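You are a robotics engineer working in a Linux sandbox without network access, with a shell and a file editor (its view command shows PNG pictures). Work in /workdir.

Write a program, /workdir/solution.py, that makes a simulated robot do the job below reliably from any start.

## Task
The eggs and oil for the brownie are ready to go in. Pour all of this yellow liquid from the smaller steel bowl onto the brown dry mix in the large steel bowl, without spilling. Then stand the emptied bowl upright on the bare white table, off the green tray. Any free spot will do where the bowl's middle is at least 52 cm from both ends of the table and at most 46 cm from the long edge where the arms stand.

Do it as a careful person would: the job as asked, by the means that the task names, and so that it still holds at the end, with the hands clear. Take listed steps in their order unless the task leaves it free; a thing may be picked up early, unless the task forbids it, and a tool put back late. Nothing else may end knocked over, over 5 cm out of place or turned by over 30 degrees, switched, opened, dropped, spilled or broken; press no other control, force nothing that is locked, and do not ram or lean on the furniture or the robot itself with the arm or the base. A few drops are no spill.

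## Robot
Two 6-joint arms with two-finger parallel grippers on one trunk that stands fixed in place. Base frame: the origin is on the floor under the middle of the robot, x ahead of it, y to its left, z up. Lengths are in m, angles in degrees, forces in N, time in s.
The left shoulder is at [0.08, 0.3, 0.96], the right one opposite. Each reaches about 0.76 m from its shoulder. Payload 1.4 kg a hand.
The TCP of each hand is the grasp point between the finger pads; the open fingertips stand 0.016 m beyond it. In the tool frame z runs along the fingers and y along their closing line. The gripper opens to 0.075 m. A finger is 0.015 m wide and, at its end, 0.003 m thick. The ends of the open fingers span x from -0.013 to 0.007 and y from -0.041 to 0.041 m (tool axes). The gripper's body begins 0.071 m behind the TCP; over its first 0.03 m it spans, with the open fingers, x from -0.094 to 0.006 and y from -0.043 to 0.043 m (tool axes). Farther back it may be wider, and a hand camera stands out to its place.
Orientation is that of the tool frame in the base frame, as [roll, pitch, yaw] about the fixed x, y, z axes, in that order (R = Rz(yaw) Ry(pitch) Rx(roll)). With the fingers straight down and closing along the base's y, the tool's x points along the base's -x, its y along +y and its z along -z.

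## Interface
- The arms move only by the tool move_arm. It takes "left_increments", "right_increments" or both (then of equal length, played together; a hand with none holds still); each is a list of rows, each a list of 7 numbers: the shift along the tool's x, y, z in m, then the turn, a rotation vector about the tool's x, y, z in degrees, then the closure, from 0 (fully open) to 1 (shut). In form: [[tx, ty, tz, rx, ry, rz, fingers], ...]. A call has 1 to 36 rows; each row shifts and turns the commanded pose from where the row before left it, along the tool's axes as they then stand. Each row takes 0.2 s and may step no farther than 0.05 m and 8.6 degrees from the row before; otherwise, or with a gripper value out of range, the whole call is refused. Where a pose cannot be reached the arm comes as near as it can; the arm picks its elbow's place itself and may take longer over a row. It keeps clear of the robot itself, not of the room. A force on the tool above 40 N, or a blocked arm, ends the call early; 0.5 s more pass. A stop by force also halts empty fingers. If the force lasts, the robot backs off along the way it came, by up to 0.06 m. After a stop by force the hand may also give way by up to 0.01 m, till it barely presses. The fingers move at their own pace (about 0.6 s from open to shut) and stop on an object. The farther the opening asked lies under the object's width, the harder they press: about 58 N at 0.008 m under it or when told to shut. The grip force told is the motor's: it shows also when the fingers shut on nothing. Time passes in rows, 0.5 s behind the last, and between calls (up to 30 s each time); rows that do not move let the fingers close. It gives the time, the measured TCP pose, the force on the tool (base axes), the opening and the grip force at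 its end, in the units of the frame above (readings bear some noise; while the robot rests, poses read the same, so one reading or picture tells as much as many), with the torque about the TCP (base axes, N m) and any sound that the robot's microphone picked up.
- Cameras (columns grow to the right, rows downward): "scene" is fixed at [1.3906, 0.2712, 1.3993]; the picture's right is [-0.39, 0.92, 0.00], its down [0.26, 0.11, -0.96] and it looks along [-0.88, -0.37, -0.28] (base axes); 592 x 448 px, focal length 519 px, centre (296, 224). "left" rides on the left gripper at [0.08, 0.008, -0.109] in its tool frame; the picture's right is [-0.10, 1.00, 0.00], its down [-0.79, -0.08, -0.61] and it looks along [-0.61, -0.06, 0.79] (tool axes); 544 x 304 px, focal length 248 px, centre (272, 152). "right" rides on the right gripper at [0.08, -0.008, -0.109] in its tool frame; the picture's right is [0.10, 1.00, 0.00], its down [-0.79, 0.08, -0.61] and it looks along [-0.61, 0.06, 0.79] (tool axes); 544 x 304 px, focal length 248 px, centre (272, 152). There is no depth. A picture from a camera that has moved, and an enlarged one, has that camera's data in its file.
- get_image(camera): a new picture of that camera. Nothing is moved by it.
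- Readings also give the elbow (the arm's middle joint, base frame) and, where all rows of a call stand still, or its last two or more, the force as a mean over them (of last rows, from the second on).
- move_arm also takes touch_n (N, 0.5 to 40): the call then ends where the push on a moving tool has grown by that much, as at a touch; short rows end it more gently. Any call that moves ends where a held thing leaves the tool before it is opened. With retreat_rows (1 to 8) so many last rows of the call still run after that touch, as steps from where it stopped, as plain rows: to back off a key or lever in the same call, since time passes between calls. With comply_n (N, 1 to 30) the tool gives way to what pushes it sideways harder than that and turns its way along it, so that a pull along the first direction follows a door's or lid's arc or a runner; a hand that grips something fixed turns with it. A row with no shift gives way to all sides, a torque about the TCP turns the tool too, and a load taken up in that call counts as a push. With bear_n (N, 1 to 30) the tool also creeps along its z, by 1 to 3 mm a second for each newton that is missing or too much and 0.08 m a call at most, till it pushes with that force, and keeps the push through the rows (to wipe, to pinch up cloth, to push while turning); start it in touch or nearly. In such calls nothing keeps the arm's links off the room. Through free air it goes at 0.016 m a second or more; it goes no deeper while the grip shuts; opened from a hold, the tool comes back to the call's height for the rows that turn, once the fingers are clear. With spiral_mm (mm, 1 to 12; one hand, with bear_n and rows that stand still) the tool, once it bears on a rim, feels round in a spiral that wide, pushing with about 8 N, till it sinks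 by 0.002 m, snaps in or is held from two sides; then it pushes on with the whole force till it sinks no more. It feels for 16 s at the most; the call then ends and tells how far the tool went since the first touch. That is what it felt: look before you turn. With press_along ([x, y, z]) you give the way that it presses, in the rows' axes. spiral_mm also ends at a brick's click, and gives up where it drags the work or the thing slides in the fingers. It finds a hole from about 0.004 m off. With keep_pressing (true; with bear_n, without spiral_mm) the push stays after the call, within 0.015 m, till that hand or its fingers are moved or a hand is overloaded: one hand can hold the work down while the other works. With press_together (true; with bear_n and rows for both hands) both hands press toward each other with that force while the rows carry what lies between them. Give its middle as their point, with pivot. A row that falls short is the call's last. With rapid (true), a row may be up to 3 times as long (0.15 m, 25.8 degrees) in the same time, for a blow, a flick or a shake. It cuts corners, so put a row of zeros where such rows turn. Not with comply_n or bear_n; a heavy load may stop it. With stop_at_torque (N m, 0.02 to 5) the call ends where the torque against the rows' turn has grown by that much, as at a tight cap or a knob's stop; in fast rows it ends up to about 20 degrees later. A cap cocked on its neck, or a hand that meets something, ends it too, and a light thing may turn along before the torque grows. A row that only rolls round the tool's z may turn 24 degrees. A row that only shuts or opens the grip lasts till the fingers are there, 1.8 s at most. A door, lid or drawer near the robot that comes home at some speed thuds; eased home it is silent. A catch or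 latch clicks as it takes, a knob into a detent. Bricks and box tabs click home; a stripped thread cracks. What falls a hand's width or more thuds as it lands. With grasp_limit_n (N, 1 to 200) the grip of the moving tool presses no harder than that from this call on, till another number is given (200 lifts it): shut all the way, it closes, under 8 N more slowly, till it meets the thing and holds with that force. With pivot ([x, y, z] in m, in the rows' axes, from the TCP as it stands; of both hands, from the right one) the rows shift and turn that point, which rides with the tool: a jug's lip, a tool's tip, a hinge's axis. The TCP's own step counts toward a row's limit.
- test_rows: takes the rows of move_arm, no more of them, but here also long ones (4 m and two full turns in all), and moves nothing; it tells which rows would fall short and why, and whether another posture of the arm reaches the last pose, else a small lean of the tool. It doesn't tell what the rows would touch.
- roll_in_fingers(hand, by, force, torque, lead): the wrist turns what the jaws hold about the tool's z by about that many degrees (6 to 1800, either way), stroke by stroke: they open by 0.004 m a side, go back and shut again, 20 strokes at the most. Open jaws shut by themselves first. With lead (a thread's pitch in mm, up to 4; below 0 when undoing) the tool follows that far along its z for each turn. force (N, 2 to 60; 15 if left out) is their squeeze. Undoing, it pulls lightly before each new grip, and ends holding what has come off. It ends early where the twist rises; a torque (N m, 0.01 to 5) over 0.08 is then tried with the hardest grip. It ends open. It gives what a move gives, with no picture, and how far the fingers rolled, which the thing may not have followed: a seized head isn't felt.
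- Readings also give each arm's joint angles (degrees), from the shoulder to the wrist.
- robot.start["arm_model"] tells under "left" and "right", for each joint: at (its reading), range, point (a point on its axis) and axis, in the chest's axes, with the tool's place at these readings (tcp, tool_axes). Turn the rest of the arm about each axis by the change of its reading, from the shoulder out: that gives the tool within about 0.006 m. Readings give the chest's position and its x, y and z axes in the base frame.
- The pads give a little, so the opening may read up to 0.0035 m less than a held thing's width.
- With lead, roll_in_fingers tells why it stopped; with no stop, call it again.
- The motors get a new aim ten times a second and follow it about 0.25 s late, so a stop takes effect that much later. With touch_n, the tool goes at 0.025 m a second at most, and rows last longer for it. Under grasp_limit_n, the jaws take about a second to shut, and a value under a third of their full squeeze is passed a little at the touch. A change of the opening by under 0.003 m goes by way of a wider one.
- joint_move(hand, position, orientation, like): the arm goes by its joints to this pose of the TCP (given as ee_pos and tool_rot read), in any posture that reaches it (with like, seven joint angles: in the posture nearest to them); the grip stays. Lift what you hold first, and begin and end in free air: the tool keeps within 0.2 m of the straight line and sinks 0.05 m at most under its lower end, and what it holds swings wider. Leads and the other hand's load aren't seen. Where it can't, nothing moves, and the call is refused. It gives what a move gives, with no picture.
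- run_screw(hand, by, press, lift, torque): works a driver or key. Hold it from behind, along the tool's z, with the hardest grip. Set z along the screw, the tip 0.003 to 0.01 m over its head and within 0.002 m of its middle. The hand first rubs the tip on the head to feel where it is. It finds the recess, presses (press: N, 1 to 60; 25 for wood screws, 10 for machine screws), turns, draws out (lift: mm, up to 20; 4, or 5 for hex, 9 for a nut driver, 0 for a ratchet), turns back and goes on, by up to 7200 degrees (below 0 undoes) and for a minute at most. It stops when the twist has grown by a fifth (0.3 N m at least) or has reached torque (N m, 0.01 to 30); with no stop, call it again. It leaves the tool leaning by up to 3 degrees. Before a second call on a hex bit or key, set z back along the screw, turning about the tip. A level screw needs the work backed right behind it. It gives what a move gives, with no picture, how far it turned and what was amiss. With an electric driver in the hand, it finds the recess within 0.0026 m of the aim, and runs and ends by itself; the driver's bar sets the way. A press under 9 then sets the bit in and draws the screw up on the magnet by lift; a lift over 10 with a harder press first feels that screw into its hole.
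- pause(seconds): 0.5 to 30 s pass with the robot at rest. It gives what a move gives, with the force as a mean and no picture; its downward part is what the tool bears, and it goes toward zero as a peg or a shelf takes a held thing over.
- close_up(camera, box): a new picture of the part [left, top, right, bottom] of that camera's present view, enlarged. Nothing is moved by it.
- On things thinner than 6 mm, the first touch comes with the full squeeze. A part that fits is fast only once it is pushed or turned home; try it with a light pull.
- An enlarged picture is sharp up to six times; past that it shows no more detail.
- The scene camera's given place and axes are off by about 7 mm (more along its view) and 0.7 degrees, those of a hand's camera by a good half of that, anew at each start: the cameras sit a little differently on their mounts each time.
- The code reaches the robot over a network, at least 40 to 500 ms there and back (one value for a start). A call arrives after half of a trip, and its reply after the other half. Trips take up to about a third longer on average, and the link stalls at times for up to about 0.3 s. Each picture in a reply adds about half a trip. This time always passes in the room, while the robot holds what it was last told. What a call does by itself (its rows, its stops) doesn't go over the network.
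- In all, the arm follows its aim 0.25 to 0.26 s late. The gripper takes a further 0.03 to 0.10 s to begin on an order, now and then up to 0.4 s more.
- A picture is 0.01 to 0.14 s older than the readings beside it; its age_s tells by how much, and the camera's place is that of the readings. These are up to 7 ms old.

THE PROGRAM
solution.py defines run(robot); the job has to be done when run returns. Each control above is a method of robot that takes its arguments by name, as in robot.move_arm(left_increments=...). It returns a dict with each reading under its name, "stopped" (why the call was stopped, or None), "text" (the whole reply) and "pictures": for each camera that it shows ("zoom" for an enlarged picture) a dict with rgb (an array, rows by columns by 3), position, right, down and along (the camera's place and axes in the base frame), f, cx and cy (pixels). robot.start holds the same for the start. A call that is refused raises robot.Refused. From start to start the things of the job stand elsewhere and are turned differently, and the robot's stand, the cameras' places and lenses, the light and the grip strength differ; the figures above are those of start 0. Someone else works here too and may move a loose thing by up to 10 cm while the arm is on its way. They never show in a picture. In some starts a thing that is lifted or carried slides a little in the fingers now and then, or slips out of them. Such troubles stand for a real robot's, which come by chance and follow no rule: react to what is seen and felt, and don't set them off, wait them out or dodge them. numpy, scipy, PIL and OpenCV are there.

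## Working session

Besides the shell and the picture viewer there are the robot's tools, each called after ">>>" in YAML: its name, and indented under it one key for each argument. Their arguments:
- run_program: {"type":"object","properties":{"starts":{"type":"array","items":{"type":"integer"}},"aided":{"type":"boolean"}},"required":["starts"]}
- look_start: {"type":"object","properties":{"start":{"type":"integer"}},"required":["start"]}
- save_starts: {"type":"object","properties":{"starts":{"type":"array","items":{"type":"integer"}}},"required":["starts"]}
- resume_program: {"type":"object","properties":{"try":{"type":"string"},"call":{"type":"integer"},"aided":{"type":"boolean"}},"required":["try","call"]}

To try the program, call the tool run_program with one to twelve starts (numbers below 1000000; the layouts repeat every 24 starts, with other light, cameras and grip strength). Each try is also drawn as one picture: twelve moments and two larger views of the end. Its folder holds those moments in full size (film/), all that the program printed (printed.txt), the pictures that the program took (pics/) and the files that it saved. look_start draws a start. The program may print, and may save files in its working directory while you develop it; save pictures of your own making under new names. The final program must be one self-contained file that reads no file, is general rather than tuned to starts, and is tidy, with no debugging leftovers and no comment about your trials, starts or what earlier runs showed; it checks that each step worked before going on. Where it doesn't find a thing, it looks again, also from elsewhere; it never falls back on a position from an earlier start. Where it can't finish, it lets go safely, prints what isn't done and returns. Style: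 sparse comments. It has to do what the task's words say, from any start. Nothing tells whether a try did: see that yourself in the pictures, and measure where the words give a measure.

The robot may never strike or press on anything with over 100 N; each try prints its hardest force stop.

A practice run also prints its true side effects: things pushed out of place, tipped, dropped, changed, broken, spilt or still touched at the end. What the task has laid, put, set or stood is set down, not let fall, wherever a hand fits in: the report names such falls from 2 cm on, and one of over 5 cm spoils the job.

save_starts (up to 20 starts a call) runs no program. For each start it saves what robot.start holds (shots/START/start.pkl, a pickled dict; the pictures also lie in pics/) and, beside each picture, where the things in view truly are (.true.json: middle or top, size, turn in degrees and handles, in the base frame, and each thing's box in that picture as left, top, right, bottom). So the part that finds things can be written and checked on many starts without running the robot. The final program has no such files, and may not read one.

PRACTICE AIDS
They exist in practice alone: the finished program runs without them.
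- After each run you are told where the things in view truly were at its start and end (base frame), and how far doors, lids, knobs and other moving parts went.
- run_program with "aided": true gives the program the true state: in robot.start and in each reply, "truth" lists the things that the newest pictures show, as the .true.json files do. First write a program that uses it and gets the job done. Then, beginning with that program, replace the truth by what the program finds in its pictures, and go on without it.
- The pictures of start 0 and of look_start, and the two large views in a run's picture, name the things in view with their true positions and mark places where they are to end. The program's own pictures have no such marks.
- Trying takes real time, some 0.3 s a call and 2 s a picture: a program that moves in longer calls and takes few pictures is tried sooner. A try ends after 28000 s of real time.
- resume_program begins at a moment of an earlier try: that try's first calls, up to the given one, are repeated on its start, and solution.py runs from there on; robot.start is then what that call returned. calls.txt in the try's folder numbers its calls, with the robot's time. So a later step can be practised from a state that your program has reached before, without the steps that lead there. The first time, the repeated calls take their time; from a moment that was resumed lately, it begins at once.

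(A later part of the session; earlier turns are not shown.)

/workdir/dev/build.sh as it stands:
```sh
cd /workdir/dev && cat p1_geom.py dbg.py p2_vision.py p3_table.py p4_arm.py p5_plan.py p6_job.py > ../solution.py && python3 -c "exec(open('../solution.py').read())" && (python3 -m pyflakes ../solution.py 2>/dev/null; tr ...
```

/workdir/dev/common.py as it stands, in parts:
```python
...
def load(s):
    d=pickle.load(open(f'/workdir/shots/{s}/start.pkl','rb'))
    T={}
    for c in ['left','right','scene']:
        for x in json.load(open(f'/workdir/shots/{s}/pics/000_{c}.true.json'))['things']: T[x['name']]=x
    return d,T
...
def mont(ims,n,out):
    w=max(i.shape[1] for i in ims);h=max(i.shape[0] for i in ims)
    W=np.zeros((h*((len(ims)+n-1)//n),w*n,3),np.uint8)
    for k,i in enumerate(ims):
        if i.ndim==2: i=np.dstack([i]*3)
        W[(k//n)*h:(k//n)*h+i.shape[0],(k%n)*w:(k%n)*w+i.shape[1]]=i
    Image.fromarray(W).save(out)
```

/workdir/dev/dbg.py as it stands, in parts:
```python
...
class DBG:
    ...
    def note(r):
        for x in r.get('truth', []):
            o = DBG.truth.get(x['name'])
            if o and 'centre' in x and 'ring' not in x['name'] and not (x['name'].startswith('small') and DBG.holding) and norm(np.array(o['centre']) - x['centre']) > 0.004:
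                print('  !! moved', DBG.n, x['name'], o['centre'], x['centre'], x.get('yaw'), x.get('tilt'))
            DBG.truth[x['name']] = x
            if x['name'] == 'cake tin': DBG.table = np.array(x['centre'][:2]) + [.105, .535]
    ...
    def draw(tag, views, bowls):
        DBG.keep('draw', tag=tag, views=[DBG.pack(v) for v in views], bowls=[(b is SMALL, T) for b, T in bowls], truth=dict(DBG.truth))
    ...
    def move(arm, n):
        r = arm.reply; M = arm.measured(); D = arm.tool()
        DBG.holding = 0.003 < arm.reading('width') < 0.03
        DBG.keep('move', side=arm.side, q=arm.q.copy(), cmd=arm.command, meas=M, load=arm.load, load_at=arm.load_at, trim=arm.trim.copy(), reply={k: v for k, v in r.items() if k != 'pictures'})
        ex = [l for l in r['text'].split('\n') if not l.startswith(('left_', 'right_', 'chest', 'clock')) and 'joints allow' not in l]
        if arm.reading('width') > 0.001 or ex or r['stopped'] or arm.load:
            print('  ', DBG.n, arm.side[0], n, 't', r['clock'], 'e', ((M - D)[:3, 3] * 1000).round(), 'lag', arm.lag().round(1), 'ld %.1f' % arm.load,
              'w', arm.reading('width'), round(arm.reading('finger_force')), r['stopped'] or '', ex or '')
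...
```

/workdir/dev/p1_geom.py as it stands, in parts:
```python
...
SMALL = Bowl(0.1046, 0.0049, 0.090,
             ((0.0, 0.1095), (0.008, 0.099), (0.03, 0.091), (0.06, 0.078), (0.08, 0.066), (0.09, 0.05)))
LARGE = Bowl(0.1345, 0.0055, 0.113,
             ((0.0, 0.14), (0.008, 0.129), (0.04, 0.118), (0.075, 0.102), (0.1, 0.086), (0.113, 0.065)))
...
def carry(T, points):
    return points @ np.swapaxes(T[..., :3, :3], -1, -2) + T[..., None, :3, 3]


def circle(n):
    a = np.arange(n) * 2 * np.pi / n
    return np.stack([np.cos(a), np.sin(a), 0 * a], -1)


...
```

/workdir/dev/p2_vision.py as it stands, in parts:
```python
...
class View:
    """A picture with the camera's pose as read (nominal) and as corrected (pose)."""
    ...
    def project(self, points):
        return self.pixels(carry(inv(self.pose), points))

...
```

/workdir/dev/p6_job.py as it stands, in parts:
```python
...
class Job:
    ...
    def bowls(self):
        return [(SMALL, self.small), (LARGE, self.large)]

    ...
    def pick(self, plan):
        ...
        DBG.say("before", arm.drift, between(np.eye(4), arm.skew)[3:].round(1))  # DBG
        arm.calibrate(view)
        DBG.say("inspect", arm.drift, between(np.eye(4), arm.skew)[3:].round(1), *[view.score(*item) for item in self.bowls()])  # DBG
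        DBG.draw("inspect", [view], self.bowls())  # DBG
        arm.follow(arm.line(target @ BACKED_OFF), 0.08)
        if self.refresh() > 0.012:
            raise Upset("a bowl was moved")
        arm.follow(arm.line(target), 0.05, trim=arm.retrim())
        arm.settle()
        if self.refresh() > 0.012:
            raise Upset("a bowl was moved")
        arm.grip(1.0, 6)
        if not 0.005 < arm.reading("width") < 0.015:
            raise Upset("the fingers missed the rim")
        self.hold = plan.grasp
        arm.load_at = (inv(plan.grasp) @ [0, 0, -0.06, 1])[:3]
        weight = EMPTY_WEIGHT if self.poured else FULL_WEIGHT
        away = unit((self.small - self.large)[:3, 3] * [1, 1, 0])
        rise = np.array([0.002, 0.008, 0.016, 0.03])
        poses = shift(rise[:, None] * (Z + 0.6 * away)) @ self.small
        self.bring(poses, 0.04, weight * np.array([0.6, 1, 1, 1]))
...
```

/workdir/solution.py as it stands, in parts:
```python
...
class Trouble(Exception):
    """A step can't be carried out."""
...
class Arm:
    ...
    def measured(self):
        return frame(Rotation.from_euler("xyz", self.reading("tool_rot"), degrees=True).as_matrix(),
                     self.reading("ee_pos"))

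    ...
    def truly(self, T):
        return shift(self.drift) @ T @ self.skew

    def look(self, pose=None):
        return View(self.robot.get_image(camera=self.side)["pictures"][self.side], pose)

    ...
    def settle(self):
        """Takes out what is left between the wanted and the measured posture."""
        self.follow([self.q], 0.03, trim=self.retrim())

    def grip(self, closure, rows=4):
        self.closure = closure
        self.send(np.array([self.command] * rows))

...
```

```bash
cat /workdir/runs/009_start0/printed.txt | cut -c1-170
```

```text
scene [ 0.491 -0.195  0.971] 0.767 [0.539 0.067 1.005] 0.941
viewpoint right [ 0.246 -0.197  1.329] 4.151 [  61.  -25.  101.   71.  -52. -110.]
travel right 0.021 [0.039 0.021] [-5. -3. -6. -4. -6.  2.]
viewpoint left [0.216 0.239 1.374] 4.296 [-68. -31.  90.  77.  47. 109.]
travel left 0.035 [0.035 0.043] [ 0. -1. -2. -2.  1.  2.]
found [ 0.506 -0.163  0.994] [0.545 0.081 1.017] [0.857 0.692 0.731 0.731 0.713 0.927]
  !! moved 14 lid [0.39, 0.55, 1.02] [0.4, 0.67, 1.067] 90.0 0
  !! moved 15 lid [0.4, 0.67, 1.067] [0.39, 0.55, 1.02] 75.0 0
  !! moved 15 lid [0.39, 0.55, 1.02] [0.4, 0.67, 1.067] 90.0 0
  !! moved 16 lid [0.4, 0.67, 1.067] [0.39, 0.55, 1.02] 75.0 0
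  !! moved 16 lid [0.39, 0.55, 1.02] [0.4, 0.67, 1.067] 90.0 0
  !! moved 16 lid [0.4, 0.67, 1.067] [0.39, 0.8, 1.167] 110.0 0
yellow 0.878 0.803 0.857 nan nan nan brown 0.981 0.992 nan nan 0.987 nan
option right 42 [0.161 0.08  0.853] -130.0 [-120  120  150] [ 0.402 -0.376] -130.0 0.011
option right 54 [0.204 0.027 0.881] -90.0 [-135  120  130] [ 0.402 -0.376] -120.0 0.011
option left 42 [  inf 0.021 1.144] 180.0 [-135   50   70] [0.39  0.296] -120.0 0.007
option left 54 [  inf 0.013 1.17 ] 180.0 [-150   50   60] [0.39  0.296] -110.0 0.007
viewpoint left [0.214 0.335 1.347] 6.273 [-42. -40.  93.  78.  30. 108.]
travel left 0.044 [0.048 0.044] [-1.  0. -2. -1. -0. -4.]
  !! moved 17 lid [0.39, 0.8, 1.167] [0.39, 0.55, 1.02] 75.0 0
watcher 0.574 0.727 [0.862 1.    0.965 0.9  ]
travel right 0.061 [0.064 0.061] [ 0. -0.  0.  0. -0.  0.]
   19 r 30 t 54.6 e [-1. -1.  0.] lag [-0.1  0.3  0.  -0.2  0.5 -0. ] ld 0.0 w 0.0563 0  
     21 refresh S d [-2. -5. -2.] 1.5 sc 0.75 [0.7  0.79] TRUE-this [1. 4. 1.] tilt 0/2
     21 refresh L d [-1.  1. -1.] 1.2 sc 0.87 [0.8  0.94] TRUE-this [ 1. -1.  1.] tilt 0/1
before [0.001 0.004 0.006] [ 1.3  1.1 -0.3]
inspect [0.006 0.001 0.001] [-1.3 -1.9 -1.8] 0.571 0.207
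   23 r 9 t 60.0 e [ 0. -1.  3.] lag [ 0.4 -0.   0.7 -0.7 -0.5  0.4] ld 0.0 w 0.0563 0  
     25 refresh S d [-1. -5. -1.] 1.5 sc 0.74 [0.69 0.79] TRUE-this [-0.  4.  1.] tilt 0/2
     25 refresh L d [-1.  1. -1.] 1.2 sc 0.87 [0.8  0.94] TRUE-this [ 1. -2.  1.] tilt 0/1
   26 r 11 t 64.7 e [-1.  0. -0.] lag [-0.2  0.2 -0.2 -0.1  0.2 -0.3] ld 0.0 w 0.0563 0  
   27 r 2 t 65.9 e [-1.  0. -2.] lag [-0.2 -0.  -0.2  0.   0.3 -0.3] ld 0.0 w 0.0563 0  
     29 refresh S d [-0. -5. -1.] 1.3 sc 0.72 [0.69 0.74] TRUE-this [-0.  4.  1.] tilt 0/1
     29 refresh L d [-1.  1. -1.] 1.2 sc 0.87 [0.81 0.94] TRUE-this [ 1. -2.  1.] tilt 0/1
   30 r 6 t 70.0 e [-2.  0. -3.] lag [-0.3 -0.1 -0.2 -0.4  0.5  0.3] ld 0.0 w 0.0101 57  
   31 r 18 t 74.4 e [ 5.  3. -2.] lag [-0.2 -0.6 -0.7  2.2 -0.1 -1.2] ld 7.0 w 0.0101 58  
      held TRUE-this [6. 0. 4.] tilt 4/0 room 53.0
   32 r 12 t 77.5 e [4. 3. 6.] lag [-0.2  0.6 -0.8  2.3 -0.3 -1. ] ld 7.0 w 0.0101 58  
      held TRUE-this [ 6. -1. 13.] tilt 5/0 room 53.0
     34 gauge S d [ 0. -3.  5.] 2.6 sc 0.78 [0.76 0.8 ] TRUE-this [-0. -2. -1.] tilt 5/5
      hold [ 0.088  0.009 -0.024] [-0.567  0.536 -0.625] yellow nan
  !! moved 35 fork [0.592, 0.143, 0.98] [0.923, -0.052, 0.904] 90.0 4
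   35 r 20 t 83.5 e [ 1. -2.  5.] lag [ 0.1  0.8 -0.9  1.2  0.4  0.1] ld 7.0 w 0.0101 58  
      held TRUE-this [ 3. -5.  5.] tilt 22/22 room 10.0
  !! moved 36 fork [0.923, -0.052, 0.904] [0.592, 0.143, 0.98] -111.0 138
  !! moved 36 fork [0.592, 0.143, 0.98] [0.923, -0.052, 0.904] 90.0 4
  !! moved 37 fork [0.923, -0.052, 0.904] [0.592, 0.143, 0.98] -111.0 138
  !! moved 37 fork [0.592, 0.143, 0.98] [0.923, -0.052, 0.904] 90.0 4
     37 gauge S d [ 1.  0. -1.] 0.3 sc 0.82 [0.82 0.82] TRUE-this [ 0. -3. -0.] tilt 22/22
      hold [ 0.089  0.009 -0.023] [-0.571  0.533 -0.624] yellow 0.926
  !! moved 38 fork [0.923, -0.052, 0.904] [0.591, 0.143, 0.98] -111.0 139
  !! moved 38 fork [0.591, 0.143, 0.98] [0.923, -0.052, 0.904] 90.0 4
   38 r 22 t 89.8 e [ 4.  2. -7.] lag [-0.1 -1.6  1.2 -0.5  0.4  0.2] ld 6.8 w 0.0103 58  
      held TRUE-this [  2.  -3. -14.] tilt 41/42 room 18.0
  !! moved 39 fork [0.923, -0.052, 0.904] [0.591, 0.143, 0.98] -111.0 139
  !! moved 39 fork [0.591, 0.143, 0.98] [0.923, -0.052, 0.904] 90.0 4
  !! moved 40 fork [0.923, -0.052, 0.904] [0.591, 0.143, 0.98] -111.0 139
  !! moved 40 fork [0.591, 0.143, 0.98] [0.923, -0.052, 0.904] 90.0 4
     40 gauge S d [ 1. -3. -4.] 3.7 sc 0.69 [0.66 0.71] TRUE-this [-0. -1. -0.] tilt 41/41
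      hold [ 0.088  0.009 -0.021] [-0.598  0.561 -0.572] yellow 0.562
  !! moved 41 fork [0.923, -0.052, 0.904] [0.591, 0.143, 0.98] -111.0 139
   41 r 36 t 98.9 e [ 2. -1.  7.] lag [ 0.2 -0.4  1.3 -0.   0.1 -0.3] ld 3.8 w 0.0101 58  
      held TRUE-this [ 2. -5. 14.] tilt 72/72 room 52.0
     43 gauge S d [ 2.  4. 10.] 4.3 sc 0.39 [0.44 0.35] TRUE-this [-0. -6. -3.] tilt 72/71
      hold [ 0.085  0.009 -0.029] [-0.617  0.598 -0.51 ] yellow 0.007
   44 r 20 t 104.9 e [ 2.  2. -6.] lag [-0.1 -0.6  0.3 -0.7  0.2  0.1] ld 3.0 w 0.01 58  
   45 r 20 t 109.7 e [ 2.  1. -6.] lag [ 0.1 -0.1 -0.2 -0.7 -0.2  0.2] ld 3.0 w 0.01 58  
      held TRUE-this [ 3. -7. -3.] tilt 103/102 room 28.0
     47 gauge S d [ 7. -5.  1.] 5.4 sc 0.42 [0.48 0.36] TRUE-this [-5. -4. -1.] tilt 103/106
      hold [ 0.084  0.009 -0.021] [-0.548  0.61  -0.572] yellow 0.0
     50 gauge S d [-0.  0.  0.] 0.6 sc 0.41 [0.47 0.35] TRUE-this [-6. -5. -1.] tilt 103/106
      hold [ 0.084  0.009 -0.021] [-0.547  0.603 -0.58 ] yellow 0.0
   51 r 29 t 127.3 e [-6.  2. -2.] lag [-0.6  1.  -1.5  0.1  0.3  0.7] ld 3.0 w 0.01 58  
      held TRUE-this [-16.  15.  -1.] tilt 18/22 room 16.0
     53 gauge S d [-9. 12.  3.] 4.8 sc 0.81 [0.81 0.8 ] TRUE-this [-1. -3. -0.] tilt 18/18
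      hold [ 0.093  0.009 -0.022] [-0.605  0.543 -0.582] yellow 0.0
   54 r 28 t 134.9 e [-1.  5. -4.] lag [-0.4  0.2 -0.6 -0.6  0.  -0.7] ld 3.0 w 0.01 58  
      held TRUE-this [-5. -8. -9.] tilt 1/0 room 39.0
     56 gauge S d [ 1. -7. -3.] 1.7 sc 0.69 [0.7  0.68] TRUE-this [-4. -5. -3.] tilt 1/2
      hold [ 0.088  0.009 -0.022] [-0.59   0.567 -0.574] yellow nan
   57 r 11 t 138.9 e [-0. -0.  1.] lag [ 0.4 -0.7  0.8 -1.  -0.7  0. ] ld 3.0 w 0.01 58  
      held TRUE-this [-4. -5. -2.] tilt 1/0 room 50.0
     59 gauge S d [ 0. -3. -2.] 0.7 sc 0.77 [0.79 0.75] TRUE-this [-5. -2. -2.] tilt 1/1
      hold [ 0.086  0.009 -0.021] [-0.583  0.566 -0.583] yellow nan
   60 r 8 t 142.4 e [-1. -1.  4.] lag [ 0.5  0.4  0.4 -0.8 -0.5  0.2] ld 3.0 w 0.01 58  
      held TRUE-this [-6. -3.  2.] tilt 0/0 room 41.0
   61 r 9 t 145.0 e [-0. -1.  5.] lag [ 0.4  0.5  0.5 -0.5 -0.5 -0. ] ld 0.0 w 0.01 58  
      held TRUE-this [-4. -4.  4.] tilt 0/0 room 39.0
   62 r 5 t 147.2 e [-1. -0.  4.] lag [ 0.4  0.5  0.3 -0.5 -0.6 -0. ] ld 0.0 w 0.0564 0  
   63 r 17 t 151.4 e [-0.  3. -2.] lag [-0.1  0.3 -0.8  0.2 -0.3  0. ] ld 0.0 w 0.0564 0  
     65 refresh S d [ 4. -0.  2.] 0.4 sc 0.77 [0.73 0.82] TRUE-this [-9. -3. -2.] tilt 0/0
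     65 refresh L d [ 1.  1. -1.] 1.2 sc 0.88 [0.82 0.95] TRUE-this [-0. -2.  1.] tilt 0/1
travel right 0.026 [0.026 0.065] [ 1. -0. -3. -6.  1. -1.]
   66 r 11 t 156.3 e [ 2. -0. -1.] lag [ 1.5  0.4 -0.9  0.9 -1.7  1. ] ld 0.0 w 0.0564 0  
cpu 21
                                                                                                                                                                          
```

```bash
cd /workdir/runs; ls -ld --time-style=full-iso 00[4789]* | cut -c30-; ls -l --time-style=full-iso 009_start0/pics/*.png | awk '{print $7,$9}' | cut -c1-8,34- | head -8; head -c 1500 009_start0/calls.txt
```

```text
 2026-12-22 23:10:17.507718378 +0000 004_start0
 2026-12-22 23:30:14.871664605 +0000 007_start1
 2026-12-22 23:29:30.847666583 +0000 007_start11
 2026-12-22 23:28:52.247668316 +0000 007_start12
 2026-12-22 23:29:37.927666265 +0000 007_start17
 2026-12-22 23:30:06.811664967 +0000 007_start22
 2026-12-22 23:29:38.107666256 +0000 007_start7
 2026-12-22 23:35:04.079651617 +0000 008_start0
 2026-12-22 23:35:03.475651645 +0000 008_start22
 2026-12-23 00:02:47.555576913 +0000 009_start0
00:00:00s/000_left.png
00:00:00s/000_right.png
00:00:00s/000_scene.png
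00:00:00s/004_scene.png
00:00:00s/007_right.png
00:00:00s/010_left.png
00:00:00s/011_zoom.png
00:00:00s/014_right.png
1 2.7 s move_arm
2 5.5 s move_arm
3 5.7 s get_image
4 14.6 s move_arm
5 14.8 s get_image
6 21.6 s move_arm
7 21.9 s get_image
8 24.4 s close_up
9 30.1 s move_arm
10 30.4 s get_image
11 33.1 s move_arm
12 33.3 s get_image
13 36.0 s move_arm
14 36.3 s get_image
15 39.2 s move_arm
16 39.5 s get_image
17 46.1 s move_arm
18 46.3 s get_image
19 54.6 s move_arm
20 54.9 s get_image
21 55.2 s close_up
22 56.6 s get_image
23 60.0 s move_arm
24 60.3 s get_image
25 60.6 s close_up
26 64.7 s move_arm
27 65.9 s move_arm
28 66.2 s get_image
29 66.5 s close_up
30 70.0 s move_arm
31 74.4 s move_arm
32 77.5 s move_arm
33 77.8 s get_image
34 78.2 s close_up
35 83.5 s move_arm
36 83.7 s get_image
37 84.1 s close_up
38 89.8 s move_arm
39 90.1 s get_image
40 90.5 s close_up
41 98.9 s move_arm
42 99.2 s get_image
43 99.6 s close_up
44 104.9 s move_arm
45 109.7 s move_arm
46 110.0 s get_image
47 110.3 s close_up
48 119.6 s pause
49 119.8 s get_image
50 120.2 s close_up
51 127.3 s move_arm
52 127.6 s get_image
53 128.0 s close_up
54 134.9 s move_arm
55 135.1 s get_image
56 135.5 s close_up
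57 138.9 s move_arm
58 139.2 s get_image
59 139.6 s close_up
60 142.4 s move_arm
61 145.0 s move_arm
62 147.2 s move_arm
63 151.4 s move_arm
64 151.6 s get_image
65 152.0 s close_up
66 156.3 s move_arm
```

View /workdir/runs/009_start0/film.png

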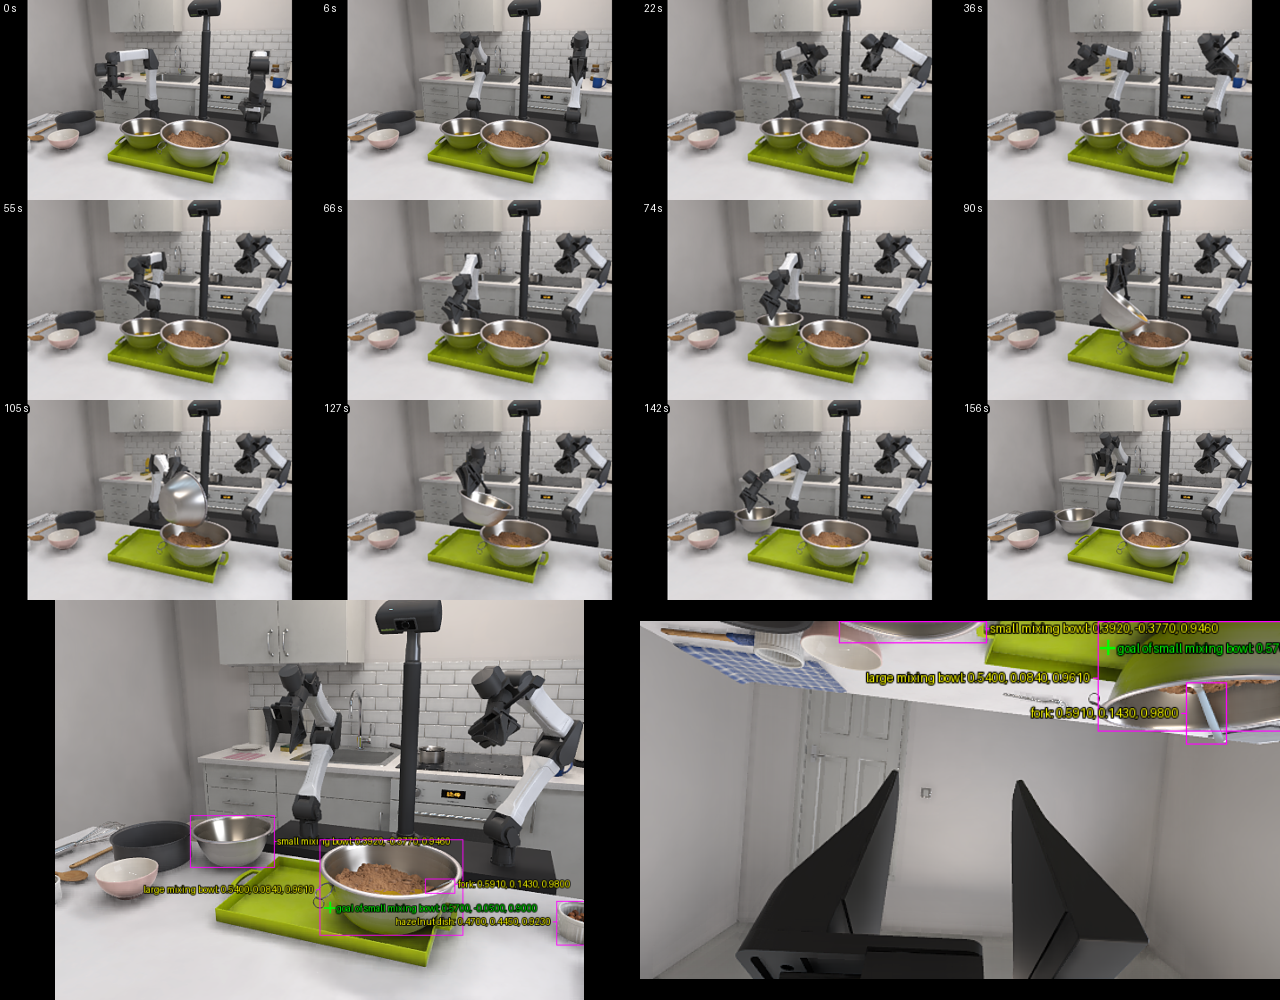

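```bash
cd /workdir/dev && cat > lib.py <<'E'
from common import *
import glob,sys
exec(''.join(open('/workdir/dev/'+f).read() for f in 'p1_geom.py dbg.py p2_vision.py p3_table.py p4_arm.py p5_plan.py p6_job.py'.split()))
def mk(d):
    N=d['nominal'];return View(dict(rgb=d['rgb'],f=d['f'],cx=d['centre'][0]+.5,cy=d['centre'][1]+.5,right=N[:3,0],down=N[:3,1],along=N[:3,2],position=N[:3,3]),d['pose'])
def logs(pat):
    for f in sorted(glob.glob('/workdir/runs/%s/log.pkl'%pat)):
        s=int(f.split('start')[1].split('/')[0]);yield f.split('/')[-2],pickle.load(open(f,'rb')),load(s%24)[1]
def drawn(v,bowls):
    im=v.rgb.astype('u1').copy()
    for b,T in bowls:
        for u in v.project(carry(T,b.radius*circle(36))):
            if abs(u).max()<2000: cv2.circle(im,(int(u[0]*8),int(u[1]*8)),7,(255,0,0),-1,cv2.LINE_AA,3)
    return im
class R: pass
E
cat > show.py <<'E'
from lib import *
# show.py run ncols n[:k] ...
for name,log,T in logs(sys.argv[1]):
    ims=[]
    for a in sys.argv[3:]:
        n,*k=a.split(':')
        for e in log:
            if e['kind']=='draw' and e['n']==int(n):
                for j,d in enumerate(e['views']):
                    if k and j!=int(k[0]): continue
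                    im=drawn(mk(d),[(SMALL if s else LARGE,P) for s,P in e['bowls']])
                    ims.append(cv2.resize(im,None,fx=304/im.shape[0],fy=304/im.shape[0],interpolation=cv2.INTER_AREA))
    mont(ims,int(sys.argv[2]),'/tmp/a.png')
E
python3 show.py 009_start0 3 22 37:0 40:0 43:0 47:0 50:0 53:0 43:1 50:1
```

```text
(no output)
```

View /tmp/a.png

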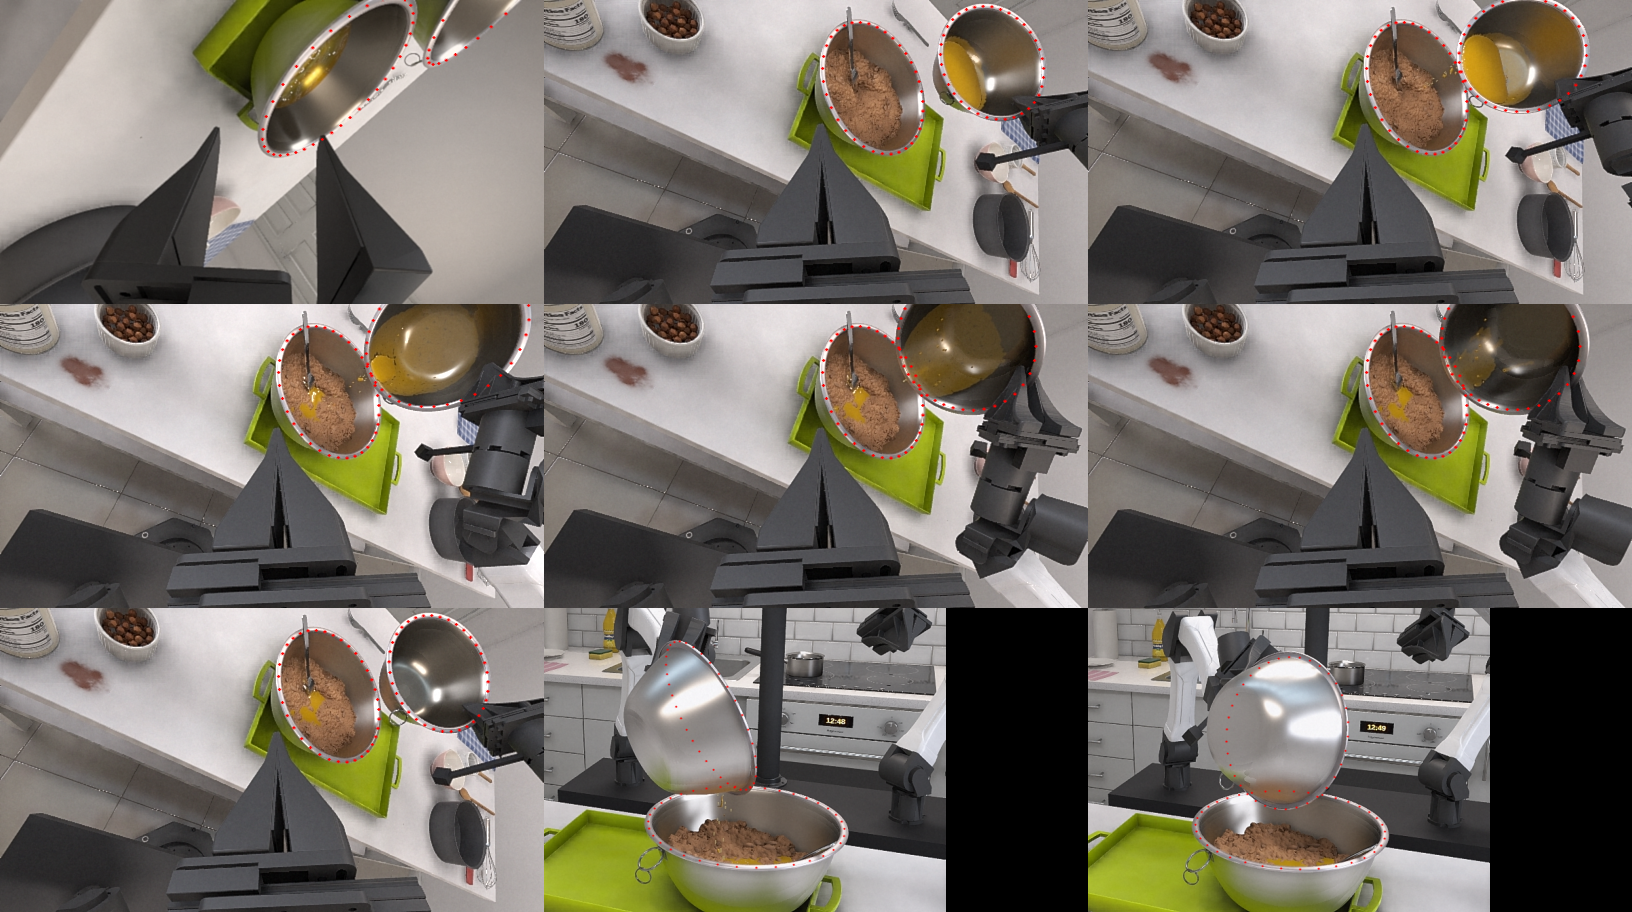

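```bash
cd /workdir/dev && python3 - <<'E'
s=open('dbg.py').read()
s=s.replace("'ring' not in x['name'] and","'ring' not in x['name'] and x['name'] not in ('lid', 'fork', 'spoon') and")
s=s.replace("'t', r['clock'],","'t', r['clock'], '(%d)' % (time.time() - DBG.w0),").replace("    n = 0\n","    n = 0\n    w0 = time.time()\n    dry = False\n")
open('dbg.py','w').write(s)
s=open('p6_job.py').read()
s=s.replace('''        arm.grip(1.0, 6)
''','''        if DBG.dry: raise Trouble("dry")  # DBG
        arm.grip(1.0, 6)
''')
s=s.replace('''        arm.settle()
''','''        arm.settle()
        DBG.draw("at", [arm.look(arm.truly(arm.measured()) @ arm.mount)], self.bowls())  # DBG
''')
open('p6_job.py','w').write(s)
E
bash build.sh; echo "DBG.dry = True" >> ../solution.py
```

```text
(no output)
```

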